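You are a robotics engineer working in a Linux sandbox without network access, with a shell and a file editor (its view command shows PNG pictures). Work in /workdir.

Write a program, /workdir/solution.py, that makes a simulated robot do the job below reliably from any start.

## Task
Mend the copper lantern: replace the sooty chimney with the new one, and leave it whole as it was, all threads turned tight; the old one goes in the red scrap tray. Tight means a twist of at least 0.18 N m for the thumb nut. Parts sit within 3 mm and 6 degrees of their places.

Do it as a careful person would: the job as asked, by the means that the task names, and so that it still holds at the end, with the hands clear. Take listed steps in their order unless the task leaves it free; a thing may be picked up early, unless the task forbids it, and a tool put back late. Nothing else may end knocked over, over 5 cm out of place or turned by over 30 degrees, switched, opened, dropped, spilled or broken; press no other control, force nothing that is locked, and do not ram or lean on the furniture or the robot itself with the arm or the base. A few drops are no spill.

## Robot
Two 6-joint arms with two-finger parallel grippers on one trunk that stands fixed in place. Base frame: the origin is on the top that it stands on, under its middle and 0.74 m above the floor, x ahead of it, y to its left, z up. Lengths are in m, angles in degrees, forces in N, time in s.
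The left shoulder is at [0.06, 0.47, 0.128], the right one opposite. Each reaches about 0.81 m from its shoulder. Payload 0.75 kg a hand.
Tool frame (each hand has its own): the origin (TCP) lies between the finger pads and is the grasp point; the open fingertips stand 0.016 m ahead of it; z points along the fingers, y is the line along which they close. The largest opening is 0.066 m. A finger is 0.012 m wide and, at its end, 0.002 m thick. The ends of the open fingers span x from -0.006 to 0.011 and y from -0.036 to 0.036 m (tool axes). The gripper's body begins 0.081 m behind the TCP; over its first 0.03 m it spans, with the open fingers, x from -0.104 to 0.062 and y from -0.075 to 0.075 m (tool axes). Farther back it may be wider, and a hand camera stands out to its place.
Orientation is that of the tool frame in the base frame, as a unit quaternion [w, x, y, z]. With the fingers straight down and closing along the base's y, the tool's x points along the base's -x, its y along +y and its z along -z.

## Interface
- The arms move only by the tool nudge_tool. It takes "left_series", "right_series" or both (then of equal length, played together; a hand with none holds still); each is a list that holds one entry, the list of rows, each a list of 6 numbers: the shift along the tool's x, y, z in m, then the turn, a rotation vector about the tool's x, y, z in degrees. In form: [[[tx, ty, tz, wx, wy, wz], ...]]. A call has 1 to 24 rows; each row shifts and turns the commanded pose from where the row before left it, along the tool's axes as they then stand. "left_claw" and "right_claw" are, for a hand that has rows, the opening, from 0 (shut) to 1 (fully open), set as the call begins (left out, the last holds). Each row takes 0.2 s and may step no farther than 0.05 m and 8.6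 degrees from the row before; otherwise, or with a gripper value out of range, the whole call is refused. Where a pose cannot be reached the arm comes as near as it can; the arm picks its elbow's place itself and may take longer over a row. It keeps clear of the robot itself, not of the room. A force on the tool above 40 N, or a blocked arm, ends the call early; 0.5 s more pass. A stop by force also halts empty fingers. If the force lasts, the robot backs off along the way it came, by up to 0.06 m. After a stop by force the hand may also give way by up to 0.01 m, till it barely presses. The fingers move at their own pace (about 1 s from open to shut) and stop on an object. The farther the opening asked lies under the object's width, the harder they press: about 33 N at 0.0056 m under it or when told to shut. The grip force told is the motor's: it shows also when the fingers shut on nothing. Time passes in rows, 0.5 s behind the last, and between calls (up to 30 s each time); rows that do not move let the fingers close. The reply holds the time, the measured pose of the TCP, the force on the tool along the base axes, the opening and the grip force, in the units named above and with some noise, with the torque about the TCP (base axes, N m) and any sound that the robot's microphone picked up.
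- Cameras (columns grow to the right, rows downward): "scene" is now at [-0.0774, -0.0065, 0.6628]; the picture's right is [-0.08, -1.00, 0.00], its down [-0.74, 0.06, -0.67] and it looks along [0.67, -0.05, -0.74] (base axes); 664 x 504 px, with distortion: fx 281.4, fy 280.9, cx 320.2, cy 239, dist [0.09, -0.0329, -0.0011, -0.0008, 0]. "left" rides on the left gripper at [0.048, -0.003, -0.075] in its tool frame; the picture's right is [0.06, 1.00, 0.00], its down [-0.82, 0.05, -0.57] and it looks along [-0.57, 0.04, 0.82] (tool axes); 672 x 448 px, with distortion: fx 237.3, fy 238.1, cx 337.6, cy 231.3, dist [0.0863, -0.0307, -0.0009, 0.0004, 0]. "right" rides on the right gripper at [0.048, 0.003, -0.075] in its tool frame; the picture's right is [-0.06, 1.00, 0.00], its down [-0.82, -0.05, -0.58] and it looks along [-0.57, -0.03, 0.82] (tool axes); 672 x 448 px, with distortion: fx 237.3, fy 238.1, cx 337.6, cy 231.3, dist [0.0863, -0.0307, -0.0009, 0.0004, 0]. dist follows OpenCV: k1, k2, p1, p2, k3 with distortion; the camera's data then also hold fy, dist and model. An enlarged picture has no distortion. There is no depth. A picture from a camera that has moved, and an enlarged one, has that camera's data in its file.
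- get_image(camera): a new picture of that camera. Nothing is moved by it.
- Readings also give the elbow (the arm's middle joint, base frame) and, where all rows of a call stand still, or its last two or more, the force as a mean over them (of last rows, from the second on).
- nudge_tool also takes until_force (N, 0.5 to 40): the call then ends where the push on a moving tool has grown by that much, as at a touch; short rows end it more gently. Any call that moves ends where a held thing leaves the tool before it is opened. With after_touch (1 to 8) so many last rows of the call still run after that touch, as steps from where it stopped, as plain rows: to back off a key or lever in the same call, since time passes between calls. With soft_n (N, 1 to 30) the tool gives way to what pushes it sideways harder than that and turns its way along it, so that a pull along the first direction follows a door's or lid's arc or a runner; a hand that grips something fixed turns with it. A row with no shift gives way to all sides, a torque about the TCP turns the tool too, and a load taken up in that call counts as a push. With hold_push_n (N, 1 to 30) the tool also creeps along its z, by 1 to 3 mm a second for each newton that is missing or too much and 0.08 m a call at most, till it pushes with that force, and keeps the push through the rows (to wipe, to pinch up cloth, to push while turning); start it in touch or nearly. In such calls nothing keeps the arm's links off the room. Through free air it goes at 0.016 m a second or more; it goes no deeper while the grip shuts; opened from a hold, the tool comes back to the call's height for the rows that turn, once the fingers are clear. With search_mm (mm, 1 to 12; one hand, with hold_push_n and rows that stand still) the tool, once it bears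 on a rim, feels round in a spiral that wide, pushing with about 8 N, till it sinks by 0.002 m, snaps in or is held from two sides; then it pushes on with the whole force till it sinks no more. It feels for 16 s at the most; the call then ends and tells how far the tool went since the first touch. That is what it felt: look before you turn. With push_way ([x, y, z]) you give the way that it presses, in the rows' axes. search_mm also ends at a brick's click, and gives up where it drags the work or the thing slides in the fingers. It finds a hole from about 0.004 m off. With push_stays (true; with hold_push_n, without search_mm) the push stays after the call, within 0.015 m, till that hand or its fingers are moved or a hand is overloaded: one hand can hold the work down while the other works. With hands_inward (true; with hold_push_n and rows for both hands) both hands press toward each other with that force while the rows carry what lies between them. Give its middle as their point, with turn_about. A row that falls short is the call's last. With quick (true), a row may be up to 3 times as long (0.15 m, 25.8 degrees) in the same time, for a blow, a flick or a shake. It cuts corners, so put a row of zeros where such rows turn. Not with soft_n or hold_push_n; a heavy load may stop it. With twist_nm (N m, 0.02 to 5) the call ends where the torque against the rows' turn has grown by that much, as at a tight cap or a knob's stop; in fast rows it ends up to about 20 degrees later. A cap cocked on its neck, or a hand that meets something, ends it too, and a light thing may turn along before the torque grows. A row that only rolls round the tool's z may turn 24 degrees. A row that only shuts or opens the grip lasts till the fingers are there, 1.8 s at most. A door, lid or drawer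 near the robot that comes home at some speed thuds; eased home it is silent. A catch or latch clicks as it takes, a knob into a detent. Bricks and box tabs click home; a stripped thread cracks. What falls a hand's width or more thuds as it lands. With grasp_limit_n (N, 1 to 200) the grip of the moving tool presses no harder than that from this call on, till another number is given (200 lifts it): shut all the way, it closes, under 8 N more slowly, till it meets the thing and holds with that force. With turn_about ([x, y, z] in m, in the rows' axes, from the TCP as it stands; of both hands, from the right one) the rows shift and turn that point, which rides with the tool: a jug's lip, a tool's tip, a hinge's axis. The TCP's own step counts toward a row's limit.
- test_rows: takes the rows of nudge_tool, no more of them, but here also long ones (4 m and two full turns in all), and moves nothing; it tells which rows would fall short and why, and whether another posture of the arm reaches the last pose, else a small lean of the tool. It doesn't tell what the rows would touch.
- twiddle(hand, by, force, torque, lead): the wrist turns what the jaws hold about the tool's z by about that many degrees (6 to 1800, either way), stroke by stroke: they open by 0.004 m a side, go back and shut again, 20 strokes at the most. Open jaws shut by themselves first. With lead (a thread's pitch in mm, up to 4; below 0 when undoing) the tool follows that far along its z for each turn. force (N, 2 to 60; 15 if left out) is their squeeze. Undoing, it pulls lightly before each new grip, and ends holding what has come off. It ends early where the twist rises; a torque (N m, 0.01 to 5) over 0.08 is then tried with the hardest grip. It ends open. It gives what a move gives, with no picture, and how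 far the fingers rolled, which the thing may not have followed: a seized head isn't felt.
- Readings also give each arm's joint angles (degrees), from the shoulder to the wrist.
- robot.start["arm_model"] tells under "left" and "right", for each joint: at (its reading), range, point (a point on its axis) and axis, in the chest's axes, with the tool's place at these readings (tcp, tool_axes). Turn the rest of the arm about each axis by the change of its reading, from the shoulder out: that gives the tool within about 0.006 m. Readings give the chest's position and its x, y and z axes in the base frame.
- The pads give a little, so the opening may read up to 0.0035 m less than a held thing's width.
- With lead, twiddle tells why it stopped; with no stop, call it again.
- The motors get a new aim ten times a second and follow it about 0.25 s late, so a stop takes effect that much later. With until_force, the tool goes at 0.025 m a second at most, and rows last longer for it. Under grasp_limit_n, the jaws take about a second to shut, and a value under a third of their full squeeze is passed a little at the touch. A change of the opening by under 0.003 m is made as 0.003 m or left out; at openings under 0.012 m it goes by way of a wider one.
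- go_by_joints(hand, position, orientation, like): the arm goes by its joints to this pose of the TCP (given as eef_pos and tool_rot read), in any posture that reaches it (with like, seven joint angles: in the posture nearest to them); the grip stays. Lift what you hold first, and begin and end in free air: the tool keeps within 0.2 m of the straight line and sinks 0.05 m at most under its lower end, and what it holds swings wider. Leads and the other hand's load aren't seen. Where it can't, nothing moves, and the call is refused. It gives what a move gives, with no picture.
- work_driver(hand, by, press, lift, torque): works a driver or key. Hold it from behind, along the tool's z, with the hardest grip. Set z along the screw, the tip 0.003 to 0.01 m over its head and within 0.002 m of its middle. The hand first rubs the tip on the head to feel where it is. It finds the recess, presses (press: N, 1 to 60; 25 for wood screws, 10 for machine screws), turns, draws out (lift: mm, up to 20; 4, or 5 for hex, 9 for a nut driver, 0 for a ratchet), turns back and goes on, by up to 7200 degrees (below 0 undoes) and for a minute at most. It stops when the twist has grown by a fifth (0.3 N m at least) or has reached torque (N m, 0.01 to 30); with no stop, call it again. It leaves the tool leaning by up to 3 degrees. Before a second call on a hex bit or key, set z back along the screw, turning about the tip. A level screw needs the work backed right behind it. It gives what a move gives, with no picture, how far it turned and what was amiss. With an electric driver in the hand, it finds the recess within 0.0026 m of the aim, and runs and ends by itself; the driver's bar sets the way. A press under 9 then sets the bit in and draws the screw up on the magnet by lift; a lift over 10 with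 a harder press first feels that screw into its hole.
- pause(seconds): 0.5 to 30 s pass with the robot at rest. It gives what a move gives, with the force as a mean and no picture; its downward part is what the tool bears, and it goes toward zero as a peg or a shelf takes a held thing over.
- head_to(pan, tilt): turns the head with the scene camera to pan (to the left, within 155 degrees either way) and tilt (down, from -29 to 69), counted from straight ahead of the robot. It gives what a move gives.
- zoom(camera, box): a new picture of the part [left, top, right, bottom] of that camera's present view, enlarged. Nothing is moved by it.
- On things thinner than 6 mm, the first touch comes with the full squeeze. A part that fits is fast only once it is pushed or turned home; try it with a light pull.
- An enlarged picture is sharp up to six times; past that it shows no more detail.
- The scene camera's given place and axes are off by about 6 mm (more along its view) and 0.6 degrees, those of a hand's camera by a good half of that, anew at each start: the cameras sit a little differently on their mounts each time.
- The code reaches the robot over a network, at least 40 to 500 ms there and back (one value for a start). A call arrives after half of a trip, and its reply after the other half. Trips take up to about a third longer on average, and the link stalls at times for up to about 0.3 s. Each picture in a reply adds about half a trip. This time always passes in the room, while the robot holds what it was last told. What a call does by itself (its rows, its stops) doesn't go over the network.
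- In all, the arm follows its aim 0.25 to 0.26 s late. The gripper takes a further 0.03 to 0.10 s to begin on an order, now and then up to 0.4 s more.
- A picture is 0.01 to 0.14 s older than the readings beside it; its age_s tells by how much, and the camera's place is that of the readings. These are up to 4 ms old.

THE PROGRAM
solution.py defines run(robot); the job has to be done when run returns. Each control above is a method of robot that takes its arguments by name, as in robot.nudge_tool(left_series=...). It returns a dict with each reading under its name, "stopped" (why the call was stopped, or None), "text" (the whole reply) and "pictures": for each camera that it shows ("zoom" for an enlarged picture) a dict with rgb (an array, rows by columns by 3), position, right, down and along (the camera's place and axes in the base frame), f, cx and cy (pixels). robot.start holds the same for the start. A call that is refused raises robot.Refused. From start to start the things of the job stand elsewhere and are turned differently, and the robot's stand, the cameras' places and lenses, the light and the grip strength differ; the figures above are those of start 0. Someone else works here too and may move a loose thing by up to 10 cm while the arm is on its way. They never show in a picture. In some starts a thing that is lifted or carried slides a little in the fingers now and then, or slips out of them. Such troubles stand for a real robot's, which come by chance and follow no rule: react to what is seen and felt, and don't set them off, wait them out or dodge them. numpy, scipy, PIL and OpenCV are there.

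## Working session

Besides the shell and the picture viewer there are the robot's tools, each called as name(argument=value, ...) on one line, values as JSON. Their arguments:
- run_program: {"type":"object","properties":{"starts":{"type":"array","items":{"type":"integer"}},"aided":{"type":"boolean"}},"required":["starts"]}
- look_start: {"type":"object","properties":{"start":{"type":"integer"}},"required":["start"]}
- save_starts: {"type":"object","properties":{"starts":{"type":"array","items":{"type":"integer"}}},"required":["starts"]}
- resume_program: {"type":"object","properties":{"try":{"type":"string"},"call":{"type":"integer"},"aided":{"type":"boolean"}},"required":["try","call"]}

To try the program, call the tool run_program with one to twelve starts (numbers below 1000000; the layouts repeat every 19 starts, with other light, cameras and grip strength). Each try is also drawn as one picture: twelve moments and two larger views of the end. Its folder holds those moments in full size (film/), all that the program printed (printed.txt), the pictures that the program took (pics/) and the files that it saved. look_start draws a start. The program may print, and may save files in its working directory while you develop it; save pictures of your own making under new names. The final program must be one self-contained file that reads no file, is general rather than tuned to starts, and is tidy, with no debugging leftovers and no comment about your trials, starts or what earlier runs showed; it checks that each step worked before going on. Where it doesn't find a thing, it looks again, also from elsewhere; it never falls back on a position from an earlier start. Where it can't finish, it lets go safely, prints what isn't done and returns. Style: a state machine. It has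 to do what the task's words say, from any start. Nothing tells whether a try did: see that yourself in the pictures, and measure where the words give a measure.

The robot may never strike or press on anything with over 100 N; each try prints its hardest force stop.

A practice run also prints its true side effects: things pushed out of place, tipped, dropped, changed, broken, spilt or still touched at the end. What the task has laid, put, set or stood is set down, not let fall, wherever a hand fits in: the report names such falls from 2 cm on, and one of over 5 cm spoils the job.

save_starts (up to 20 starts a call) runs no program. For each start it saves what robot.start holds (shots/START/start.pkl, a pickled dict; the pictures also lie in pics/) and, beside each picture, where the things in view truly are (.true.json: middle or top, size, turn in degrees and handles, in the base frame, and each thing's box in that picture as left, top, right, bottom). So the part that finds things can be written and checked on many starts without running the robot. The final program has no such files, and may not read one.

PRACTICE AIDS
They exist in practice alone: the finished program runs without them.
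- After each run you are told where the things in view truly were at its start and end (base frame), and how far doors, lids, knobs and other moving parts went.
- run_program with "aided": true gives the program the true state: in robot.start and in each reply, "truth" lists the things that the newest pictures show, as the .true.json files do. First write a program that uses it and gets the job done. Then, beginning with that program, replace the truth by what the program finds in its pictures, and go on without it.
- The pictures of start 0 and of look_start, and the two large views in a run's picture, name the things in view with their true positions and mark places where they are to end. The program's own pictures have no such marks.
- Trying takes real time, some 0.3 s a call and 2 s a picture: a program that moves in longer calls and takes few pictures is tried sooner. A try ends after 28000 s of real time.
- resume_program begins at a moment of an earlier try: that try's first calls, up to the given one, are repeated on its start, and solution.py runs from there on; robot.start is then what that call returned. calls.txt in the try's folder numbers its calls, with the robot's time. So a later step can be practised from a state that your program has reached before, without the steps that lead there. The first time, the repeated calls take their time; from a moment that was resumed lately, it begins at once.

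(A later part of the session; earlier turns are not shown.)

```bash
cd /workdir && sed -n 905,1240p solution.py
```

```text
# ----------------------------------------------------------------------------
# A hand: it looks, finds its way, picks, places and turns nuts
# ----------------------------------------------------------------------------

PITCH, THREAD, LEDGE = 1 * MM, 6 * MM, 5 * MM
STROKE = 300 * DEG
SNUG, TIGHT, FULL_TWIST = 0.06, 0.19, 0.235
WRIST_STIFFNESS = 0.18 / DEG
LEVERS = np.array([0.5, 0.5, 0.35, 0.2, 0.2, 0.08])


class Route:
    """The way of a hand, opened to that width, to a target. What it holds is carried low, over bare board."""

    def __init__(self, hand, target, width):
        self.hand, self.width, self.obstacles = hand, width, hand.obstacles(hand.held)
        self.ends = [hand.joints, hand.joints_for(target, near=False)]
        self.end_rooms = [self.room(joints) for joints in self.ends]
        if self.end_rooms[1] < 2 * MM:
            raise Trouble("there is no room for the hand")

    def room(self, joints):
        body, held = self.hand.body(joints, self.width), self.hand.held
        return clearance(body + ([(held.shape, body[0][1] @ held.local)] if held else []), self.obstacles)

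    def spare(self, joints, wanted):
        """The room in a posture beyond what is wanted; less will do near an end that has less."""
        least = (room - 1.5 * MM + 6 * wanted * norm(LEVERS * (joints - end)) for room, end in zip(self.end_rooms, self.ends))
        return self.room(joints) - min(wanted, *least)

    def clear(self, a, b, wanted):
        length, middle = norm(LEVERS * (b - a)), (a + b) / 2
        spare = self.spare(middle, wanted)
        safe = max(spare, 3 * MM)
        if spare < 0 or 2 * safe > length:
            return spare >= 0
        return self.clear(a, middle - (b - a) * safe / length, wanted) and self.clear(middle + (b - a) * safe / length, b, wanted)

    def stops(self):
        """Postures above and around both ends and the middle of the way."""
        chain = self.hand.chain
        for share, radii in ((0, (0.05, 0.10, 0.16)), (1, (0.05, 0.10, 0.16)), (0.5, (0.13,))):
            tool = between(*map(chain.forward, self.ends), share)
            side = np.cross(unit((tool[:3, 3] - chain.shoulder) * FLAT), UP)
            around = [0 * side] + [rot(UP * k * np.pi / 4) @ side * radius for radius in radii for k in range(8)]
            for place in (tool[:3, 3] + shift + up * UP for up in (0.008, 0.05, 0.11, 0.18, 0.25) for shift in around):
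                tries = (chain.inverse(pose(place, rot(side * lean * DEG) @ tool[:3, :3])) for lean in (0, 12, 25))
                yield from [joints for joints in tries if joints is not None][:1]

    def costs(self, stops):
        """The cost of going straight from each of these postures to each other one."""
        hand = self.hand
        costs = 0.12 + np.linalg.norm(LEVERS * (stops - stops[:, None]), axis=2)
        if hand.held:
            places = np.array([(hand.chain.forward(joints) @ hand.held.local)[:3, 3] for joints in stops])
            on_way = np.linspace(places[:, None], places[None], 17)[1::2]
            radius = np.linalg.norm(hand.held.shape.points[:, :2], axis=1).mean() + 25 * MM
            beside = ground_plan(self.obstacles).query(on_way[..., :2], eps=0.2, distance_upper_bound=radius)[0]
            hazard = (on_way[..., 2] / (30 * MM) + 10 * np.clip((radius - beside) / (20 * MM), 0, 1)
                      + 7 * np.clip(1 - hand.world.inset(on_way) / (60 * MM), 0, 1.5))
            costs += hazard.mean(0) * np.linalg.norm(places - places[:, None], axis=2)
        return costs

    def search(self, wanted):
        """The cheapest way found that keeps that much room, or None. A leg is only tested once a way needs it."""
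        if not self.hand.held and self.clear(*self.ends, wanted):
            return self.ends[1:]
        stops = np.array(self.ends + [joints for joints in self.stops() if self.spare(joints, wanted) > 0])
        costs, clear = self.costs(stops), lru_cache(None)(lambda a, b: self.clear(stops[a], stops[b], wanted))
        for blocked in range(1200):
            onward = dijkstra(costs, indices=1, return_predecessors=True)[1]
            way = [0, onward[0]]
            while way[-1] > 1:
                way.append(onward[way[-1]])
            if way[-1] < 0:
                break
            a, b = next((leg for leg in zip(way, way[1:]) if not clear(*leg)), (0, 0))
            if a == b:
                return list(stops[way[1:]])
            costs[a, b] = costs[b, a] = np.inf
            costs[[a, b]] += 0.02 * (min(a, b) > 1) + 0.0005 * blocked
        return None

    def postures(self):
        for wanted in (22 * MM, 13 * MM, 7 * MM):
            way = self.search(wanted)
            if way:
                return way
        raise Trouble("there is no clear way")


class Hand(Arm):
    known = True

    def __init__(self, robot, name, world):
        super().__init__(robot, name)
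        self.world, self.held, self.other = world, None, None
        self.camera = Camera(robot, name)
        self.given = self.mount = inv(self.read) @ self.camera.lens.pose
        self.free_twists = []

    @property
    def pose(self):
        return self.tool

    # Looking

    def fingers(self, tool, width, shapes=FINGERS):
        return [(shapes[side], tool @ pose([0, side * width / 2, 0])) for side in (-1, 1)]

    @property
    def lens(self):
        self.camera.lens.pose = self.tool @ self.mount
        return self.camera.lens

    def picture(self, points, margin):
        view = self.camera.picture(points, margin, self.lens)
        self.given, view.pose = inv(self.read) @ view.pose, self.tool @ self.mount
        return view

    def search(self):
        return Search(self.world, self, self.fingers(self.tool, self.width) + [(MAST, np.eye(4))])

    def calibrate(self):
        """Finds where the camera sits on the hand from the fingertips in its picture."""
        edges = self.fingers(self.tool, self.width, FINGER_EDGES)
        view = self.picture(np.vstack([apply(T, shape.points) for shape, T in edges]), 8 * MM)
        view.pose = self.tool @ self.given
        motion, share = view.fit(edges, [], self.tool, [4 * MM] * 3 + [0.3 * DEG] * 3, search=10 * MM)
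        if share < SEEN:
            raise Trouble("the hand's camera does not show the fingertips")
        self.mount = inv(self.tool) @ inv(motion) @ view.pose

    def look(self, part, search=4 * MM):
        """Measures a part, the lantern if it stands in that, and what the hand holds."""
        world = self.world
        base = part.base or part
        group = world.group(base)
        view = self.picture(np.vstack([p.points for p in group + [self.held] if p]), search + 4 * MM)
        if self.held:
            self.fit_held(view)
        if world.cowl in group:
            group = [p for p in group if p.shape is not CHIMNEY]
        rods_hidden = self.held is world.yoke and part is world.foot
        if part.fallen:
            T, share = self.fit_part(view, part, pose(part.points.mean(0)), [search, search, 2 * MM] + [4 * DEG] * 3, search)
            part.put(T)
        else:
            share = self.fit_group(view, group, search, may_turn=not rods_hidden)
            if share > SEEN and not rods_hidden:
                share = self.fit_group(view, [p for p in group if p is base or not (p.play or p is part)], 2 * MM)
        if part is not base and share > SEEN:
            T, share = self.fit_part(view, part, part.pose, [2 * MM] * 3 + [0.5 * DEG, (0.5 if part.round else 3) * DEG, 3 * DEG], 6 * MM)
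            part.put(inv(base.pose) @ T, base)
        if share < SEEN:
            part.doubted = True
            raise Trouble(f"the {part.name} is not where it was")
        if self.seated(part):
            part.put(part.nearest_seat(), base)
            base.put(shifted(base.pose, (T - part.pose)[:3, 3] * FLAT))

    def fit_group(self, view, group, search, may_turn=True):
        """Fits parts as one body, trying several turns. Gives the share of their edges that were found."""
        others = self.world.shapes(without=group) + self.fingers(self.tool, self.width)
        tilt_by = (0.7 * DEG + search * 1.5) * (1 if group[0] is self.world.foot else 0.3)
        spread = [search, search, 1.5 * MM + search / 6, tilt_by, tilt_by, (1 * DEG + search * 4) * may_turn]
        if group[0] is self.world.tray:
            spread[2:5] = 0, 0, 0
        frame = pose(np.mean([apply(p.pose, p.shape.middle) for p in group], 0))
        turns = (-3, 0, 3) if may_turn and search > 6 * MM and not group[0].round else (0,)
        fits = []
        for turn in (0, 10, 20) if group[0].shape is NUT else turns:
            guess = frame @ upright([0, 0, 0], turn * DEG) @ inv(frame)
            motion, share = view.fit([(p.shape, guess @ p.pose) for p in group], others, frame, spread, search)
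            fits.append((motion @ guess, share))
        motion, share = max(fits, key=lambda fit: fit[1])
        if share > SEEN:
            self.adopt(group[0], motion)
            view.pose = self.tool @ self.mount
        return share

    def adopt(self, part, motion):
        """As the part stands level at a known height, the rest of its fitted motion is the hand's error."""
        seen = inv(self.tool) @ motion @ part.pose
        self.correct(seen[:3, 3], gap(motion @ part.pose, levelled(part.pose, motion))[2:5])
        part.put(levelled(part.pose, self.tool @ seen @ inv(part.pose)))

    def fit_part(self, view, part, frame, spread, search):
        """Fits one part alone, a nut from several turns and the yoke from several tilts. Gives its pose and share."""
        others = self.world.shapes(without=[part]) + self.fingers(self.tool, self.width)
        fits = []
        for turn in (0, -10, 10) if part.shape in (NUT, YOKE) else (0,):
            guess = part.pose @ pose(axes=rot(turn * DEG * np.eye(3)[2 if part.round else 1]))
            motion, share = view.fit([(part.shape, guess)], others, frame, spread, search)
            fits.append((motion @ guess, share - 0.03 * (turn != 0)))
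        return max(fits, key=lambda fit: fit[1])

    def fit_held(self, view):
        part = self.held
        spread = [2 * MM, 0.5 * MM, 2 * MM, 1 * DEG, 3 * DEG, (5 if part.shape is NUT else 1) * DEG]
        T, share = self.fit_part(view, part, self.tool @ PINCH, spread, 6 * MM)
        if share > SEEN:
            part.put(inv(self.tool) @ T, self)

    # Finding its way

    def outward(self, place):
        return bearing(place[:3, 3] - self.chain.shoulder)

    def body(self, joints, width):
        tool, points, axes = self.chain.links(joints)
        along = unit(points[4] - points[2])
        forearm = pose(points[2], np.array([np.cross(axes[4], along), axes[4], along]).T)
        return [(PALM, tool), (FOREARM, forearm)] + self.fingers(tool, width)

    def obstacles(self, part):
        """All that is in the way of the hand while it handles that part."""
        things = self.world.shapes(self.world.group(part) if part else ())
        robot = [(MAST, np.eye(4)), (ARM_BASE, pose(self.chain.shoulder * FLAT))]
        return things + robot + self.other.body(self.other.joints, self.other.width)

    def travel(self, target, opening=None):
        """Goes to a pose by a way that keeps clear of everything known."""
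        self.move_on()
        for joints in Route(self, target, max(self.width, opening or 0)).postures():
            self.sweep(joints, opening=opening)

    def stance(self, part, place, lean, lift):
        """The cost and the yaw of the best way to grip, with that lean, a part that is at place.

        The camera faces outward if it can, but toward the lantern to put a nut on, so that it sees the rod.
        """
        obstacles, floor = self.obstacles(part), self.world.level(place[:3, 3]) - 6 * MM
        options = []
        for yaw in np.arange(0, 360, 10 if part.round else 180) * DEG:
            tool = place @ part.grasp(yaw, lean)
            tools = [shifted(tool, 6 * MM * UP), shifted(tool, (lift + 14 * MM) * UP), self.hover(part, tool)]
            spare = min(self.chain.spare_reach(T) for T in tools)
            turn = abs(wrap(bearing(np.cross(tool[:3, 1], UP)) - self.outward(place)))
            if (12 if self.held else 18) * MM < spare < 0.35 and turn < 155 * DEG:
                if part.shape is NUT and self.held and lift:
                    turn = abs(wrap(bearing(-tool[:3, 0]) - bearing((self.world.foot.pose - place)[:3, 3]))) + 0.3 * turn
                options.append((0.2 * turn + 0.04 / spare, yaw, tools))
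        best = (np.inf, 0.0)
        for cost, yaw, tools in sorted(options, key=lambda option: option[0]):
            if cost > best[0]:
                break
            room = FAR
            for joints in (self.chain.inverse(T) for T in tools):
                if room > 4 * MM:
                    room = 0 if joints is None else min(room, clearance(self.body(joints, part.opening), obstacles, floor))
            if room > 4 * MM:
                best = min(best, (cost + max(0.0, 0.03 / room - 1.5), yaw))
        return best

    def can_stoop(self, tool, part):
        """Whether the hand has the reach and the room to handle a part low down in that pose."""
        obstacles, floor = self.obstacles(part), self.world.level(tool[:3, 3])
        for T in (tool, self.hover(part, tool), shifted(tool, 25 * MM * UP)):
            joints = self.chain.inverse(T)
            if joints is None or min(*(joints - self.chain.low), *(self.chain.high - joints), abs(joints[4]) / 4) < 4 * DEG:
                return False
            body = self.body(joints, part.opening)
            if clearance(body[:2], obstacles, floor) < 8 * MM or clearance(body[2:], obstacles, floor) < 1 * MM:
                return False
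        return True

    def hover(self, part, tool, above=15 * MM):
        """The pose behind a grasp in which the fingertips stand that far above the part."""
        return tool @ pose([0, 0, -max(min(part.shape.top - part.grip, 1.7 * part.width), 8 * MM) - 2 * MM - above])

    # Picking and placing

    def creep(self, target, step=2.5 * MM, firm=3.5 * MM, led=False):
        """Inches up or down the vertical through the target, or as the rods lead. False if something bears."""
        way = np.sign(target[2, 3] - self.tool[2, 3])
        ahead = 0.0
        for _ in range(60):
            before, height = self.joints, self.tool[2, 3]
            left = way * (target[2, 3] - height)
            if left < 0.8 * MM:
                return True
            asked = ahead + min(step if ahead == 0 else step / 2, left)
            self.inch(pose([*(self.tool if led else target)[:2, 3], height + way * asked], target))
            gone = way * (self.tool[2, 3] - height)
            ahead = asked - max(gone, 0)
            if ahead > firm or (way < 0 and ahead > 1.5 * MM and self.force[2] > 9):
                break
            if abs(gone) > 0.5 * asked:
                self.learn(before)
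                ahead = 0.0
        return False

    def touch_down(self, rest):
        """Sinks until something bears, and once more in case the joints only stuck. True if that is about at the pose rest."""
        low = shifted(rest, -14 * MM * UP)
        self.creep(shifted(rest, 6 * MM * UP), firm=8 * MM)
        return not (self.creep(low) or self.creep(low)) and self.tool[2, 3] < rest[2, 3] + 12 * MM

    def wiggle(self, reach=3 * MM):
        """Rocks the wrist so that the fingertips sweep to and fro, in one level direction after another, and twist."""
        rates = self.chain.jacobian(self.joints, PINCH[:3, 3])[[0, 1, 5], 3:]
        moves = [reach * (np.sin(k * np.pi / 4) * rot(UP * (k // 8) * 75 * DEG)[:, 0] + 7 * np.sin(k * np.pi * 5 / 24) * UP)
                 for k in range(1, 49)]
        self.send([self.aim + np.r_[0, 0, 0, np.linalg.solve(rates, move)] for move in moves])

    def shut(self, part, squeeze):
        self.relax(4, opening=0, grasp_limit_n=squeeze)
        if not self.feels(part):
            part.doubted = part.base is None
            raise Trouble(f"the fingers missed the {part.name}")

    def feels(self, part):
        return abs(self.width + 0.5 * MM - part.width) < 3 * MM

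    def above_seat(self, part, side=1):
        """How far the highest side of a part (with side -1, its lowest) is above its seat."""
        miss = inv(self.world.foot.pose @ part.seat) @ part.pose
        return miss[2, 3] + side * (np.sin(tilt(miss)) * part.width / 2 if part.round else abs(miss[2, 0]) * ROD_X * MM)

    def seated(self, part):
        """Whether a part is in its place in the lantern, a nut anywhere on its thread."""
        limit = {YOKE: LEDGE / 2, NUT: THREAD + 3.3 * MM}.get(part.shape, 3.3 * MM)
        return part.base is self.world.foot and norm(gap(part.seat, part.local)[:2]) < 5 * MM and self.above_seat(part) < limit

    def seize(self, part, grasp):
        """Closes in on a part by sight and grips it; grasp() is the pose for that."""
        self.travel(self.hover(part, grasp()), part.opening)
        self.look(part, 20 * MM)
        self.settle(self.hover(part, grasp(), 3 * MM), 1.2 * MM, 2 * MM, 4)
        self.look(part)
        self.settle(grasp() @ pose([0, 0, -2 * MM]), 1.5 * MM, 3 * MM, 2)
        self.settle(grasp(), 0.8 * MM, 1 * MM, 5)
        self.shut(part, part.squeeze)
```

```bash
cd /workdir && sed -n 1240,1560p solution.py
```

```text
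    def at_rod(self, place):
        """The pose for gripping the nearer rod of a lantern at place, low down so that a pull does not tip it."""
        off = wrap(self.outward(place) - bearing(place[:3, 0]), np.pi)
        rod = upright(place[:3, 3], self.outward(place) - off) @ pose([-ROD_X * MM, 0, 0])
        return rod @ self.world.foot.grasp(np.clip(off, -35 * DEG, 35 * DEG), 75 * DEG)

    def pull(self, goal):
        """Draws the lantern, which is too heavy to lift, over the board to goal."""
        foot = self.world.foot
        step = inv(foot.pose) @ goal
        self.seize(foot, lambda: self.at_rod(foot.pose))
        self.slide(step)
        self.release(foot)

    def push(self, goal):
        """Pushes the lantern over the board to goal, with both open fingertips against its foot."""
        foot = self.world.foot
        way = gap(np.eye(4), inv(foot.pose) @ goal)
        step = upright(way[:3], np.clip(way[5], -10 * DEG, 10 * DEG))
        touch = upright([0, 0, 0], bearing(step[:3, 3])) @ pose([-58 * MM, 0, 26 * MM], fingers_down(0, 58 * DEG)) @ inv(PINCH)
        back = -unit(step[:3, 3])
        self.travel(foot.pose @ shifted(touch, 30 * MM * back + 15 * MM * UP), WIDEST)
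        self.look(foot, 25 * MM)
        self.settle(foot.pose @ shifted(touch, 6 * MM * back), 2 * MM, 2 * MM, 4)
        self.glide(foot.pose @ touch)
        self.slide(step)
        self.glide(shifted(self.tool, 30 * MM * foot.pose[:3, :3] @ back + 15 * MM * UP))

    def slide(self, step):
        """Takes the lantern along by step, a motion in its own frame. What the load does to the joints is not kept."""
        foot = self.world.foot
        sag, play = self.sag.copy(), self.play.copy()
        start, target = self.tool, foot.pose @ step @ inv(foot.pose) @ self.tool
        for share in (0.1, 0.2, 0.35, 0.55, 0.8, 1, 1):
            if norm(gap(self.tool, target)[:2]) > 5 * MM:
                self.glide(between(start, target, share), 5 * MM)
        self.sag, self.play = sag, play
        foot.put(levelled(foot.pose, self.tool @ inv(start)))
        self.relax()

    def pick(self, part, yaw, lean):
        first = bearing(part.pose[:3, 1])
        self.pick_up(part, lambda: part.pose @ part.grasp(yaw + (first - bearing(part.pose[:3, 1])) * part.round, lean))

    def gather(self, part):
        """Picks up a fallen part across its axis, with the fingers coming from its top as nearly as they can."""
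        axis = part.pose[:3, 2]

        def grasp(axes):
            point = apply(part.pose, part.grip * UP)
            point[2] = max(point[2] - 3 * MM, self.world.level(point) + 6.5 * MM)
            return pose(point, rot(np.cross(axis, part.pose[:3, 2])) @ axes) @ inv(PINCH)

        def cost(axes):
            off_axis, lean = np.arccos(np.clip(-axes[:, 2] @ np.array([axis, UP]).T, -1, 1))
            turn = abs(wrap(bearing(np.cross(axes[:, 1], UP)) - self.outward(part.pose)))
            return part.off_end(off_axis) + 2 * max(0.0, lean - 36 * DEG) + 2 * abs(axes[2, 1]) + 0.05 * turn

        ways = [part.pose[:3, :3] @ fingers_down(yaw * DEG, lean * DEG)
                for yaw in range(90, 450, 10 if part.round else 180) for lean in range(-180, 180, 5)]
        way = next((axes for axes in sorted(ways, key=cost) if axes[2, 2] < -0.4 and self.can_stoop(grasp(axes), part)), None)
        if way is None:
            raise Trouble(f"the hand cannot get at the fallen {part.name}")
        self.pick_up(part, lambda: grasp(way))

    def pick_up(self, part, grasp):
        self.seize(part, grasp)
        in_lantern = part.base is self.world.foot
        part.put(inv(self.tool) @ part.pose, self)
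        self.held = part
        if in_lantern:
            self.draw_off()
        else:
            self.settle(shifted(self.tool, 10 * MM * UP), 3 * MM, 2.5 * MM, 4)

    def draw_off(self):
        """Lifts the held part clear of the lantern; if it is stuck, lets go of it where it was."""
        part, foot = self.held, self.world.foot
        start, local, height = self.tool, inv(foot.pose) @ part.pose, self.above_seat(part, -1)
        free = shifted(start, (max(part.entry - height, 0) + 3 * MM) * UP)
        if not self.creep(free, 3.5 * MM, 7 * MM, led=part.shape is YOKE) and part.shape is YOKE:
            self.wiggle()
            self.creep(free, 3.5 * MM, 7 * MM, led=True)
        self.look(foot, 6 * MM)
        if self.above_seat(part, 0) < min(height + part.entry, 2 * part.entry - 4 * MM) / 2 + 1 * MM:
            self.creep(start, led=True)
            self.let_go(local, foot)
            raise Trouble(f"the {part.name} does not come off")
        self.settle(shifted(start, (max(part.lift - height, 0) + 10 * MM) * UP), 3 * MM, 2.5 * MM, 4)

    def place(self, goal, yaw, base=None):
        """Sets the held part down at goal, a pose on base, with the hand turned by yaw in the goal's frame."""
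        part, foot = self.held, self.world.foot

        def tool(height):
            grasp = inv(part.local)
            spin = yaw - bearing(np.cross(grasp[:3, 1], UP))
            spin -= 0 if part.round else wrap(spin, np.pi)
            return shifted((base.pose if base else np.eye(4)) @ goal @ upright([0, 0, 0], spin) @ grasp, height * UP)

        if base is foot:
            (self.thread if part.shape is YOKE else self.insert)(tool)
            self.let_go(upright((inv(foot.pose) @ part.pose)[:3, 3] * FLAT + goal[2, 3] * UP + THREAD * (part.shape is NUT) * UP), foot)
            return
        self.travel(tool((part.lift if base else 0) + 14 * MM))
        if base and self.lens.shows(base.points).mean() > 0.75:
            self.look(base, 25 * MM)
        else:
            self.fit_held(self.picture(part.points, 10 * MM))
        if base:
            self.settle(tool(part.lift + 8 * MM), 4 * MM, 7 * MM, 2)
            self.glide(tool(12 * MM))
        if not self.touch_down(tool(0)):
            raise Trouble(f"the {part.name} does not touch down where it should")
        floor = (base.pose @ goal if base else goal)[2, 3]
        self.let_go(upright([*part.pose[:2, 3], floor], bearing(part.pose[:3, 0])), None)

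    def insert(self, tool):
        """Lowers the held part into its seat, feeling around if it meets the rim; tool(height) is the pose for that."""
        part, foot = self.held, self.world.foot
        rest = THREAD * (part.shape is NUT)
        self.travel(tool(part.lift + 14 * MM))
        self.look(foot, 15 * MM)
        if part.lift > part.entry:
            self.settle(tool(part.lift + 5 * MM), 1.2 * MM, 3 * MM, 4)
            self.settle(tool(part.entry + 10 * MM), 2 * MM, 4 * MM, 2)
        for misses in range(14):
            radius = np.sqrt(max(misses - 0.5, 0)) * 1.2 * MM
            aside = foot.pose[:3, :3] @ (rot(UP * 2.4 * misses)[:, 0] * [radius, 0.55 * radius, 0])
            self.enter(lambda height: shifted(tool(height), aside))
            self.creep(shifted(tool(rest - 4 * MM), aside))
            self.look(foot)
            if self.above_seat(part) < rest + 0.45 * (part.entry - rest):
                return
            self.creep(shifted(self.tool, 3 * MM * UP), 3.5 * MM, 7 * MM)
        raise Trouble(f"the {part.name} does not go into its place")

    def enter(self, tool):
        """Lines the held part up by sight just above the rim of its seat, and lowers it a little past that."""
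        entry = self.held.entry
        self.settle(tool(entry + 4 * MM), 0.8 * MM, 1.5 * MM, 4)
        self.look(self.world.foot)
        self.settle(tool(entry + 2.5 * MM), 0.35 * MM, 1 * MM, 5)
        self.creep(tool(entry - 2 * MM), 1.5 * MM)

    def thread(self, tool):
        """Wiggles the held yoke onto the rods and past the ledge where their threads end.

        As it hides the rods, it is first held crosswise to see how they stand to the cowl, which then stands in for them.
        """
        yoke, foot = self.held, self.world.foot
        above = tool(yoke.lift + 14 * MM)
        self.travel(above @ upright([0, 0, 0], np.copysign(90 * DEG, -self.joints_for(above, near=False)[5])))
        self.look(self.world.cowl, 15 * MM)
        self.sweep(self.joints_for(tool(yoke.lift + 12 * MM)))
        self.look(foot, 10 * MM)
        self.enter(tool)
        for reach in (3 * MM, 5 * MM):
            self.wiggle(reach)
            self.lower(tool(yoke.entry - 5 * MM))
            self.look(foot)
            if self.above_seat(yoke) < yoke.entry - 1.5 * MM:
                break
        else:
            self.draw_off()
            raise Trouble("the yoke does not go onto the rods")
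        for height in (LEDGE - 3 * MM, -2 * MM):
            self.lower(tool(height))
            self.wiggle()

    def lower(self, target):
        if target[2, 3] < self.tool[2, 3]:
            self.creep(target, led=True)

    def shake_down(self, yoke):
        """Grips the yoke toward its higher end and wiggles that past the ledge."""
        foot = self.world.foot
        spot = pose(apply(yoke.local, [np.clip(yoke.local[2, 0] / (3 * DEG), -1, 1) * 28 * MM, 0, 0]))
        yaw = np.pi * (abs(wrap(bearing(foot.pose[:3, 0]) - self.outward(foot.pose))) > 90 * DEG)
        self.seize(yoke, lambda: foot.pose @ spot @ yoke.grasp(yaw, 0))
        self.lower(shifted(self.tool, -3 * MM * UP))
        self.wiggle()
        self.relax()
        self.release(yoke)

    def let_go(self, local, base):
        """Notes where the held part now stands and releases it."""
        part, self.held = self.held, None
        part.put(local, base)
        self.relax()
        self.release(part)

    def release(self, part):
        self.relax(opening=part.opening)
        self.glide(self.hover(part, self.tool))

    def back_off(self):
        """Gets clear after a mishap, keeping hold of a part that is still between the fingers."""
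        self.jump(self.joints - USUAL_SAG)
        if self.held and not self.feels(self.held):
            self.held.put(None)
            self.held = None
        if not self.held:
            self.relax(opening=max(self.width + 10 * MM * (self.squeeze > 3), 30 * MM))
        rise = min(0.25 - self.tool[2, 3], 40 * MM + (self.held.lift if self.held else 0))
        for way in (UP if self.held else -self.tool[:3, 2], unit(UP - unit(self.tool[:3, 3] - self.chain.shoulder))):
            target = shifted(self.tool, rise * way)
            if rise > 0 and self.chain.inverse(target) is not None:
                self.glide(target, 8 * MM)
                break

    def unload(self, spots):
        """Lowers the held part onto one of these spots, nearly upright or else as it will rest on the way there, and lets go."""
        part, options = self.held, []
        for rank, spot in enumerate(spots):
            for turn in np.radians([0, 50, -50, 100, -100, 150, -150]):
                for lean in np.radians(range(-60, 76, 3)):
                    axes = fingers_down(self.outward(spot) + turn, lean) @ part.local[:3, :3]
                    tool = shifted(part.shape.resting(axes), spot[:3, 3]) @ inv(part.local)
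                    unrest = min(abs(part.off_end(tilt(axes)) - slope) + slope / 2 for slope in (0, *part.slopes))
                    options.append((unrest + 0.06 * abs(turn) + 0.015 * rank, tool))
        for _, tool in sorted(options, key=lambda option: option[0]):
            if self.can_stoop(tool, part):
                self.travel(shifted(tool, 20 * MM * UP))
                self.touch_down(tool)
                self.let_go(None, None)
                return
        raise Trouble(f"there is no room to set the {part.name} down")

    # Turning nuts

    def at_nut(self, nut, turn=0.0, firm=False):
        """The pose for gripping a nut on its rod: on the wrist's axis for long strokes, mid-pad for firm ones."""
        tool = pose(nut.pose[:3, 3] + nut.grip * UP, fingers_down(self.outward(nut.pose) + turn)) @ inv(PINCH)
        return tool if firm else tool @ pose([PINCH[0, 3], 0, -1 * MM])

    def visit(self, nut):
        self.travel(self.hover(nut, self.at_nut(nut)), nut.opening)
        self.look(nut, 15 * MM)
        self.settle(self.hover(nut, self.at_nut(nut), 0), 1.5 * MM, 2 * MM, 3)
        self.look(nut)

    def grip_nut(self, nut, turn, squeeze, firm=False):
        """Rolls the open fingers round the nut to that turn, centres them on it by sight and shuts them."""
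        self.roll(self.joints_for(self.at_nut(nut, turn))[5] - self.joints[5])
        T, share = self.fit_part(self.picture(nut.points, 12 * MM), nut, nut.pose, [3 * MM, 3 * MM, 0, 0, 0, 5 * DEG], 7 * MM)
        if share < SEEN:
            raise Trouble("the thumb nut is not between the fingers")
        foot = self.world.foot
        foot.put(shifted(foot.pose, (T - nut.pose)[:3, 3] * FLAT))
        self.settle(self.at_nut(nut, turn, firm), 0.8 * MM, 1.2 * MM, 4)
        self.shut(nut, squeeze)

    def turn_nut(self, nut, angle, firm=False):
        """Turns the gripped nut clockwise by angle. Gives the twist against that, with the wrist's friction."""
        if firm:
            start, count = self.chain.forward(self.aim) @ PINCH, int(np.ceil(abs(angle) / (7 * DEG)))
            self.send([self.chain.inverse(start @ upright([0, 0, 0], angle * (k + 1) / count) @ inv(PINCH)) for k in range(count)])
        else:
            self.roll(angle)
        height = min(self.above_seat(nut) - PITCH * angle / (2 * np.pi), THREAD)
        nut.put(nut.seat @ upright(height * UP, bearing(nut.local[:3, 0]) - angle), nut.base)
        return np.sign(angle) * (self.torque[2] + WRIST_STIFFNESS * (self.aim[5] - self.joints[5])) / 2

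    def unscrew(self, nut):
        """Turns a nut up to the end of its thread."""
        self.visit(nut)
        height = self.above_seat(nut)
        if height < 2 * MM:
            height = 0.0
            self.grip_nut(nut, -30 * DEG, 60, firm=True)
            self.turn_nut(nut, -60 * DEG, firm=True)
            self.relax(opening=nut.opening)
        for _ in range(max(2, int(np.ceil((THREAD + 0.6 * PITCH - height) / PITCH * 2 * np.pi / STROKE)))):
            self.grip_nut(nut, -STROKE / 2, 12)
            self.turn_nut(nut, -STROKE)
            self.relax(opening=nut.opening)
        self.leave(nut)

    def run_down(self, nut):
        """Turns a nut down with a light grip. It stops short of the yoke, which would rock under a single nut."""
        self.visit(nut)
        height = self.above_seat(nut)
        way = THREAD if height > THREAD - 1.3 * MM else height - 0.8 * MM
        for _ in range(round(way / PITCH * 2 * np.pi / STROKE)):
            self.grip_nut(nut, STROKE / 2, 12)
            self.inch(shifted(self.tool, -0.7 * MM * UP))
            self.turn_nut(nut, STROKE / 2 - 6 * DEG)
            self.free_twists.append(self.turn_nut(nut, 6 * DEG))
            self.turn_nut(nut, STROKE / 2)
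            self.relax(opening=nut.opening)
        self.leave(nut)
        if self.above_seat(nut) > THREAD - 1.3 * MM:
            raise Trouble("a thumb nut does not take on its thread")

    def tighten(self, nut):
        """Turns a nut on with a firm grip until it takes the full twist or slips in the fingers. Gives the twist reached."""
        self.visit(nut)
        for _ in range(24):
            self.grip_nut(nut, 30 * DEG, 60, firm=True)
            twists, turned, done = [SNUG], 0, False
            while turned < 60 and not done:
                step = 8 if max(twists[-2:]) < SNUG else 3
                twists.append(self.turn_nut(nut, step * DEG, firm=True) - np.median(self.free_twists))
                turned += step
                slips = max(twists) > 0.8 * TIGHT and twists[-1] < 0.6 * max(twists)
                done = slips or np.mean(twists[-2:]) > FULL_TWIST
            self.relax()
            self.relax(opening=nut.opening)
            if done:
                break
        self.leave(nut)
        return max(twists)

    def leave(self, nut):
        self.glide(self.hover(nut, self.tool))
        self.roll(self.joints_for(self.at_nut(nut))[5] - self.joints[5])
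        self.look(nut, 8 * MM)
```

```bash
cd /workdir && sed -n 1560,2010p solution.py
```

```text
# ----------------------------------------------------------------------------
# The job
# ----------------------------------------------------------------------------

MOST_STEPS, MOST_TRIES = 160, 5
OUTLOOKS = [(0, 0, 0), (0.17, -0.12, 0), (0.17, 0.12, 0), (-0.17, 0, 0)]


class State(Enum):
    PREPARE = auto()
    SURVEY = auto()
    UNLOAD = auto()
    DECIDE = auto()
    STAND_UP = auto()
    DRAW_NEAR = auto()
    TAKE_OFF = auto()
    SET_ASIDE = auto()
    SCRAP = auto()
    PUT_ON = auto()
    SEAT_YOKE = auto()
    RUN_DOWN = auto()
    TIGHTEN = auto()
    PUT_BACK = auto()
    CHECK = auto()
    RECOVER = auto()
    GIVE_UP = auto()
    END = auto()


class Job:
    """The state machine. Each state is a method that gives the next state; most go back to DECIDE."""

    def __init__(self, robot):
        self.robot, self.world = robot, World()
        self.head = Camera(robot, "scene")
        self.hand, other = (Hand(robot, name, self.world) for name in ("right", "left"))
        self.hand.other, other.other = other, self.hand
        self.ready, self.yoke_gauged = False, True
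        self.home = None
        self.tightened, self.awkward = [], []
        self.troubles = Counter()

    def run(self, state=State.PREPARE):
        steps = 0
        while state is not State.END:
            steps += 1
            try:
                state = getattr(self, state.name.lower())() if steps < MOST_STEPS else self.give_up()
            except (Trouble, self.robot.Refused) as trouble:
                print(f"{state.name}: {trouble}")
                self.troubles[str(trouble)] += 1
                hopeless = self.troubles[str(trouble)] >= MOST_TRIES or sum(self.troubles.values()) >= 5 * MOST_TRIES
                state = State.GIVE_UP if hopeless else State.RECOVER

    # States

    def prepare(self):
        """Takes both arms out of the head's view, finds the board and readies the arm that is nearer to it."""
        hands = self.hand, self.hand.other
        for hand in hands:
            self.park(hand)
        boards = (find_board(self.turn_head(pan)) for pan in (0, -35, 35))
        self.world.board = next((board for board in boards if board is not None), None)
        if self.world.board is None:
            raise Trouble("the work board is not in sight")
        self.hand = min(hands, key=lambda hand: norm(hand.chain.shoulder - self.world.board[:3, 3]))
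        self.hand.jump(self.hand.joints)
        self.hand.calibrate()
        self.ready = True
        return State.SURVEY

    def survey(self):
        """Finds all loose things anew: with the head, and what that misses with the hand's camera from several sides."""
        world, hand, foot = self.world, self.hand, self.world.foot
        self.park(hand)
        sought = [part for part in world.parts if (part.base is None or part.doubted) and part is not hand.held]
        missed = [part.name for part in sought if part.entry and (part.doubted or not part.known)]
        strays = [part for part in sought if part.name in missed]
        for part in sought:
            part.put(None)
        search = Search(world, self.head)
        seen = [part for part in sought if search.find(part)]
        if foot.known and not hand.held:
            self.inspect(seen)
            for part in strays:
                self.seek_in_lantern(part)
        self.confirm([part for part in seen if part.base is None and (part in strays or part.fallen)])
        for place in OUTLOOKS:
            if not all(part.known for part in sought):
                self.overlook(apply(world.board, place), 0.33, 0.13)
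                search = hand.search()
                self.confirm([part for part in sought if not part.known and search.find(part) and part.entry])
        for part in sought:
            if not part.known and part is not world.old:
                raise Trouble(f"the {part.name} is nowhere to be seen")
        return State.UNLOAD if hand.held else State.DECIDE

    def unload(self):
        self.set_aside()
        return State.SURVEY

    def decide(self):
        world, held = self.world, self.hand.held
        self.glance()
        part, in_the_way = self.next_part()
        slack = self.next_slack()
        if held and (in_the_way or held not in (part, world.old)):
            return State.SET_ASIDE
        if held:
            return State.PUT_ON if held is part else State.SCRAP
        if self.next_fallen():
            return State.STAND_UP
        if world.yoke.base is world.foot and not self.yoke_gauged:
            return State.SEAT_YOKE
        if (part or slack) and not self.handy(world.foot.pose, 32 * MM):
            return State.DRAW_NEAR
        if in_the_way:
            return State.TAKE_OFF
        if world.old.base is world.foot or (world.old.known and not world.scrapped and part is not world.new):
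            return State.SCRAP
        if self.next_high():
            return State.RUN_DOWN
        if part:
            return State.PUT_ON
        if slack:
            return State.TIGHTEN
        return State.PUT_BACK if self.away() else State.CHECK

    def stand_up(self):
        """Turns a fallen part toward upright and lets it settle; one that lies upside down takes several rounds."""
        part = self.next_fallen()
        self.confirm([part])
        if not part.known:
            raise Trouble(f"the {part.name} is not where it seemed to lie")
        if not part.fallen:
            return State.DECIDE
        self.hand.gather(part)
        self.empty_hand()
        return State.SURVEY

    def draw_near(self):
        """Slides the lantern to a nearby free place within good reach, out of the way to the farthest thing."""
        world, hand = self.world, self.hand
        start, obstacles = world.foot.pose, hand.obstacles(world.foot)
        far = unit(max(((p.pose[:3, 3] - hand.chain.shoulder) * FLAT for p in (world.new, world.tray)), key=norm))

        def turn(shift):
            """How far the lantern may swing round as it trails the rod by which it is pulled."""
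            return abs(wrap(bearing(shift) - bearing(start[:3, 0]), np.pi)) * (1 - np.exp(-norm(shift) / (ROD_X * MM)))

        def cost(shift):
            off_line = abs(np.cross(far, start[:3, 3] + shift - hand.chain.shoulder)[2])
            return norm(shift) + 0.3 * turn(shift) ** 2 + 2 * max(0.0, 25 * MM - off_line)

        def room(place):
            joints = hand.chain.inverse(hand.at_rod(place) @ pose([0, 0, -15 * MM]))
            if joints is None:
                return 0.0
            return clearance(hand.body(joints, world.foot.opening) + [(FOOT, shifted(place, 20 * MM * UP))], obstacles)

        def free(shift):
            return (turn(shift) < 24 * DEG and self.handy(shifted(start, shift), 46 * MM) and world.inset(start[:3, 3] + shift) > 85 * MM
                    and all(room(shifted(start, share * shift)) > (4 + 9 * share) * MM for share in (1, 0.75, 0.5, 0.25)))

        shift = next(filter(free, sorted(grid(0.3, 0.3, 5 * MM), key=cost)), None)
        if shift is None:
            raise Trouble("the lantern cannot be brought within reach")
        if self.home is None:
            self.home = start
        hand.pull(shifted(start, shift))
        return State.SURVEY

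    def take_off(self):
        part = self.next_part()[1][-1]
        if part.shape is NUT:
            self.tightened.clear()
            self.hand.unscrew(part)
        return self.set_aside(part)

    def set_aside(self, part=None):
        part = part or self.hand.held
        if not self.move(part, self.spots(part)):
            self.empty_hand()
            raise Trouble(f"there is no good way to set the {part.name} aside")
        return State.DECIDE

    def scrap(self):
        return self.deliver(self.world.old, self.tray_spots(), self.world.tray)

    def put_on(self):
        part = self.next_part()[0]
        if part is self.world.yoke:
            self.yoke_gauged = False
        return self.deliver(part, [part.seat], self.world.foot)

    def seat_yoke(self):
        """Makes sure that the yoke lies on the cowl, and does not hang on the ledge of a rod."""
        hand, yoke = self.hand, self.world.yoke
        self.gauge_yoke()
        for _ in range(4):
            if not hand.seated(yoke) and hand.above_seat(yoke) < 2 * LEDGE:
                hand.shake_down(yoke)
                self.gauge_yoke()
        self.yoke_gauged = True
        return State.DECIDE

    def run_down(self):
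        self.hand.run_down(self.next_high())
        return State.DECIDE

    def tighten(self):
        nut = self.next_slack()
        if self.hand.tighten(nut) < TIGHT:
            raise Trouble("a thumb nut does not come tight")
        self.tightened.append(nut)
        return State.DECIDE

    def put_back(self):
        self.hand.push(self.home)
        return State.SURVEY

    def check(self):
        """Looks the finished work over."""
        self.survey()
        if not self.world.old.known:
            raise Trouble("the sooty chimney is nowhere to be seen")
        if self.undone():
            return State.DECIDE
        self.park(self.hand)
        print("The lantern is mended.")
        return State.END

    def recover(self):
        """Gets clear and looks around; a part that is still held is then set down and taken anew."""
        self.hand.back_off()
        return State.SURVEY if self.ready else State.PREPARE

    def give_up(self):
        hand = self.hand
        for step in (hand.back_off, lambda: hand.held and self.set_aside(), self.empty_hand, lambda: self.park(hand)):
            try:
                step()
            except (Trouble, self.robot.Refused) as trouble:
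                print(f"GIVE_UP: {trouble}")
        print("Not done: " + ("; ".join(self.undone()) or "the last check") + ".")
        return State.END

    # How far the work is

    def next_part(self):
        """The lowest part that is not in its place, and the parts that have to come off the lantern for it."""
        world = self.world
        stack = [world.new, world.globe, world.cowl, world.yoke]
        for k, part in enumerate(stack + world.nuts):
            if not self.hand.seated(part):
                over = (stack + world.nuts)[k:] if part in stack else [part]
                return part, [p for p in over if p.base is world.foot]
        return None, []

    def next_fallen(self):
        world = self.world
        return next((p for p in world.parts if p.known and p.fallen and not (p is world.old and world.scrapped)), None)

    def next_high(self):
        """A nut that sits on its rod and has yet to be run down."""
        high = [nut for nut in self.world.nuts if self.hand.seated(nut) and self.hand.above_seat(nut) > 2.2 * MM]
        return high[0] if high and not self.tightened else None

    def next_slack(self):
        """The nut to tighten next: the higher one, the other, and the first once more, as the yoke settles."""
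        slack = [nut for nut in self.world.nuts if nut not in self.tightened[-1:]]
        return max(slack, key=lambda nut: self.hand.seated(nut) and nut.local[2, 3]) if len(self.tightened) < 3 else None

    def away(self):
        foot = self.world.foot
        return self.home is not None and not (foot.known and norm(gap(foot.pose, self.home)[:2]) < 25 * MM)

    def undone(self):
        world = self.world
        left = [f"the {p.name} is not in its place" for p in [world.new] + world.parts[4:] if not self.hand.seated(p)]
        left += ["the thumb nuts are not tightened"] * (self.next_slack() is not None)
        left += ["the sooty chimney is not in the tray"] * (not world.scrapped)
        return left + ["the lantern is not back where it stood"] * self.away()

    # Looking around

    def park(self, hand):
        hand.travel(pose(hand.chain.shoulder * FLAT + [0.22, 0, 0.36], fingers_down(0)))

    def turn_head(self, pan):
        self.robot.head_to(pan=pan, tilt=55)
        self.head.lens = View(self.robot.get_image(camera="scene")["pictures"]["scene"])
        return self.head.lens

    def overlook(self, place, height, short=0.0):
        """Takes the hand to that height over a place, or that far short of it."""
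        hand = self.hand
        way = (place - hand.chain.shoulder) * FLAT
        reach = np.clip(norm(way) - short, 0.15, np.sqrt(0.565 ** 2 - (height + 0.08) ** 2))
        hand.travel(pose(place + height * UP + unit(way) * reach - way, fingers_down(bearing(way))))

    def inspect(self, seen):
        """Looks at the lantern from above, and corrects the head's camera and the places it saw by what that shows."""
        hand, foot = self.hand, self.world.foot
        before = foot.pose
        self.overlook(before[:3, 3], 0.235)
        hand.look(foot, 30 * MM)
        hand.look(foot)
        error = (foot.pose - before)[:3, 3]
        self.head.error = self.head.error + error
        self.world.board = shifted(self.world.board, error)
        for part in seen:
            if part is not foot:
                part.put(shifted(part.pose, error))

    def confirm(self, parts):
        """Looks from close by at how these loose parts lie, and forgets any that only seemed to be lying there."""
        for part in [] if self.hand.held else parts:
            for short in (0.09, 0.0):
                self.overlook(part.points.mean(0) * FLAT, 0.245, short)
                if self.hand.search().find(part) or not part.fallen:
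                    break
            else:
                part.put(None)

    def seek_in_lantern(self, part):
        """Notes a part as being in the lantern if the hand's camera shows it at or on the rim of its seat."""
        hand, foot = self.hand, self.world.foot
        if any(np.allclose(other.seat, part.seat) and other.shape is part.shape for other in self.world.group(foot)):
            return
        elsewhere = part.local
        view = hand.picture(apply(foot.pose @ part.seat, part.shape.points), 20 * MM)
        fits = []
        for height in (0, part.entry / 2, part.entry):
            part.put(shifted(part.seat, height * UP), foot)
            fits.append(hand.fit_part(view, part, part.pose, [2 * MM] * 3 + [1 * DEG, 1 * DEG, 3 * DEG], 4 * MM))
        T, share = max(fits, key=lambda fit: fit[1])
        if share > 0.72:
            part.put(inv(foot.pose) @ T, foot)
        else:
            part.put(elsewhere)

    def gauge_yoke(self):
        """Measures with the head, which sees them from the side, how high and how level the yoke sits on the rods."""
        world, foot, yoke = self.world, self.world.foot, self.world.yoke
        self.park(self.hand)
        view = self.head.picture(foot.points, 15 * MM)
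        motion, share = view.fit([(FOOT, foot.pose), (COWL, world.cowl.pose)], world.shapes(without=[foot, world.cowl]),
                                 yoke.pose, [8 * MM] * 3 + [1 * DEG, 1 * DEG, 2 * DEG], 12 * MM)
        lantern, fits = motion @ foot.pose, []
        for height, slope in ((0, 0), (5, 0), (16, 0), (0, 5), (0, -5), (10, 7), (10, -7)):
            guess = lantern @ yoke.seat @ pose(height * MM * UP, rot([0, slope * DEG, 0]))
            shift, found = view.fit([(YOKE, guess)], [(FOOT, lantern)], guess,
                                    [0.5 * MM, 0.3 * MM, 3 * MM, 1 * DEG, 3 * DEG, 0.3 * DEG], 3 * MM, 1)
            fits.append((found, inv(lantern) @ shift @ guess))
        found, local = max(fits, key=lambda fit: fit[0])
        if min(share, found) < SEEN:
            yoke.doubted = share > SEEN
            raise Trouble("the yoke is not to be seen on the rods")
        yoke.put(local, foot)
        if self.hand.seated(yoke):
            yoke.put(yoke.seat, foot)

    def glance(self):
        """Checks with the head that the loose things which it can see stand where they were."""
        hand = self.hand
        search = Search(self.world, self.head, hand.body(hand.joints, hand.width))
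        for part in self.world.parts:
            if part.base is None and part.known and search.misses(part):
                search.find(part)

    # Moving parts

    def handy(self, place, spare):
        """Whether the hand reaches both nuts from straight above, with that much to spare, of a lantern at place."""
        return all(self.hand.chain.spare_reach(place @ nut.seat @ nut.grasp(0, 0)) > spare for nut in self.world.nuts)

    def spots(self, part):
        """Free places on the board within easy reach, the best first."""
        world = self.world
        taken = ground_plan(self.hand.obstacles(part))
        places = apply(world.board, grid(*BOARD_SIZE - 2 * (part.shape.radius * (not part.round) * 0.7 + 40 * MM), 15 * MM))
        room = taken.query(places[:, :2])[0] - np.linalg.norm(part.shape.points[:, :2], axis=1).max()
        reach = np.linalg.norm((places - self.hand.chain.shoulder) * FLAT, axis=1)
        off_lantern = np.linalg.norm((places - world.foot.pose[:3, 3]) * FLAT, axis=1) if world.foot.known else np.inf
        off_mast = np.linalg.norm(places * FLAT, axis=1)
        way = np.linalg.norm((places - part.pose[:3, 3]) * FLAT, axis=1)
        cost = (abs(reach - 0.37) + 0.5 * way + 6 * np.maximum(0.06 - room, 0) + 4 * np.maximum(reach - 0.48, 0)
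                + 3 * np.maximum(0.17 - off_lantern, 0) + 3 * np.maximum(0.2 - off_mast, 0) + np.maximum(0.08 - world.inset(places), 0))
        chosen = []
        for k in np.argsort(cost):
            if room[k] > 20 * MM and all(norm(places[k] - other) > 35 * MM for other in chosen + self.awkward):
                chosen.append(places[k])
        return [upright(place, self.hand.outward(pose(place))) for place in chosen[:12]]

    def tray_spots(self):
        """Places on the tray's floor, those that the board supports and that are nearest first."""
        tray = self.world.tray.pose

        def cost(place):
            place = apply(tray, place)
            return norm(place - self.hand.chain.shoulder) + 3 * max(0.0, 20 * MM - self.world.inset(place))

        return [pose(place + TRAY_FLOOR * UP) for place in sorted(grid(46 * MM, 20 * MM, 22 * MM), key=cost)[:4]]

    def move(self, part, goals, base=None):
        """Picks a part up, or sets it down if it is held, for one of these poses on base, the earlier the better.

        Gives False if no grip suits both ends of its way.
        """
        hand, world = self.hand, self.world
        leans = np.radians(range(0, 11 if world.foot in (base, part.base) else 76, 5))
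        if part.fallen:
            return False
        if hand.held:
            leans = [lean for lean in [np.arctan2(-part.local[0, 2], -part.local[2, 2])] if abs(lean) < leans[-1] + 8 * DEG]
        least, plan = np.inf, None
        for lean in leans:
            cost = 3 * lean + (lean > 2 * DEG)
            if cost < least:
                here, yaw = (0.0, None) if hand.held else hand.stance(part, part.pose, lean, part.lift if part.base else 0)
                for rank, goal in enumerate(goals):
                    if cost + here + 0.3 * rank < least:
                        there, turn = hand.stance(part, base.pose @ goal if base else goal, lean, part.lift if base else 0)
                        if cost + here + 0.3 * rank + there < least:
                            least, plan = cost + here + 0.3 * rank + there, (yaw, lean, goal, turn)
        if plan:
            yaw, lean, goal, turn = plan
            if hand.held:
                hand.place(goal, turn, base)
                hand.look(part, 10 * MM)
            else:
                hand.pick(part, yaw, lean)
        return plan is not None

    def empty_hand(self):
        if self.hand.held:
            self.hand.unload(self.spots(self.hand.held))

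    def deliver(self, part, goals, base):
        """Takes a part on toward a pose on base, by way of the board if one grip won't do."""
        if self.move(part, goals, base):
            return State.DECIDE
        if part.base is None:
            self.awkward.append(part.pose[:3, 3])
        return self.set_aside(part)


def run(robot):
    Job(robot).run()
```

```bash
cd /workdir && (python -m pyflakes solution.py 2>&1 | head; python - <<'E'
import ast,re
src=open('solution.py').read()
t=ast.parse(src)
names=set()
for n in ast.walk(t):
    if isinstance(n,(ast.FunctionDef,ast.ClassDef)): names.add(n.name)
    if isinstance(n,ast.Assign):
        for x in n.targets:
            for y in ast.walk(x):
                if isinstance(y,ast.Name): names.add(y.id)
                if isinstance(y,ast.Attribute): names.add(y.attr)
print([n for n in sorted(names) if len(re.findall(r'\b'+n+r'\b',src))<2])
print('truth' in src, 'open(' in src, max(len(l) for l in src.splitlines()))
E
)
```

```text
python3.13: No module named pyflakes
['decide', 'draw_near', 'prepare', 'put_back', 'put_on', 'recover', 'seat_yoke', 'stand_up', 'take_off']
False False 148
```

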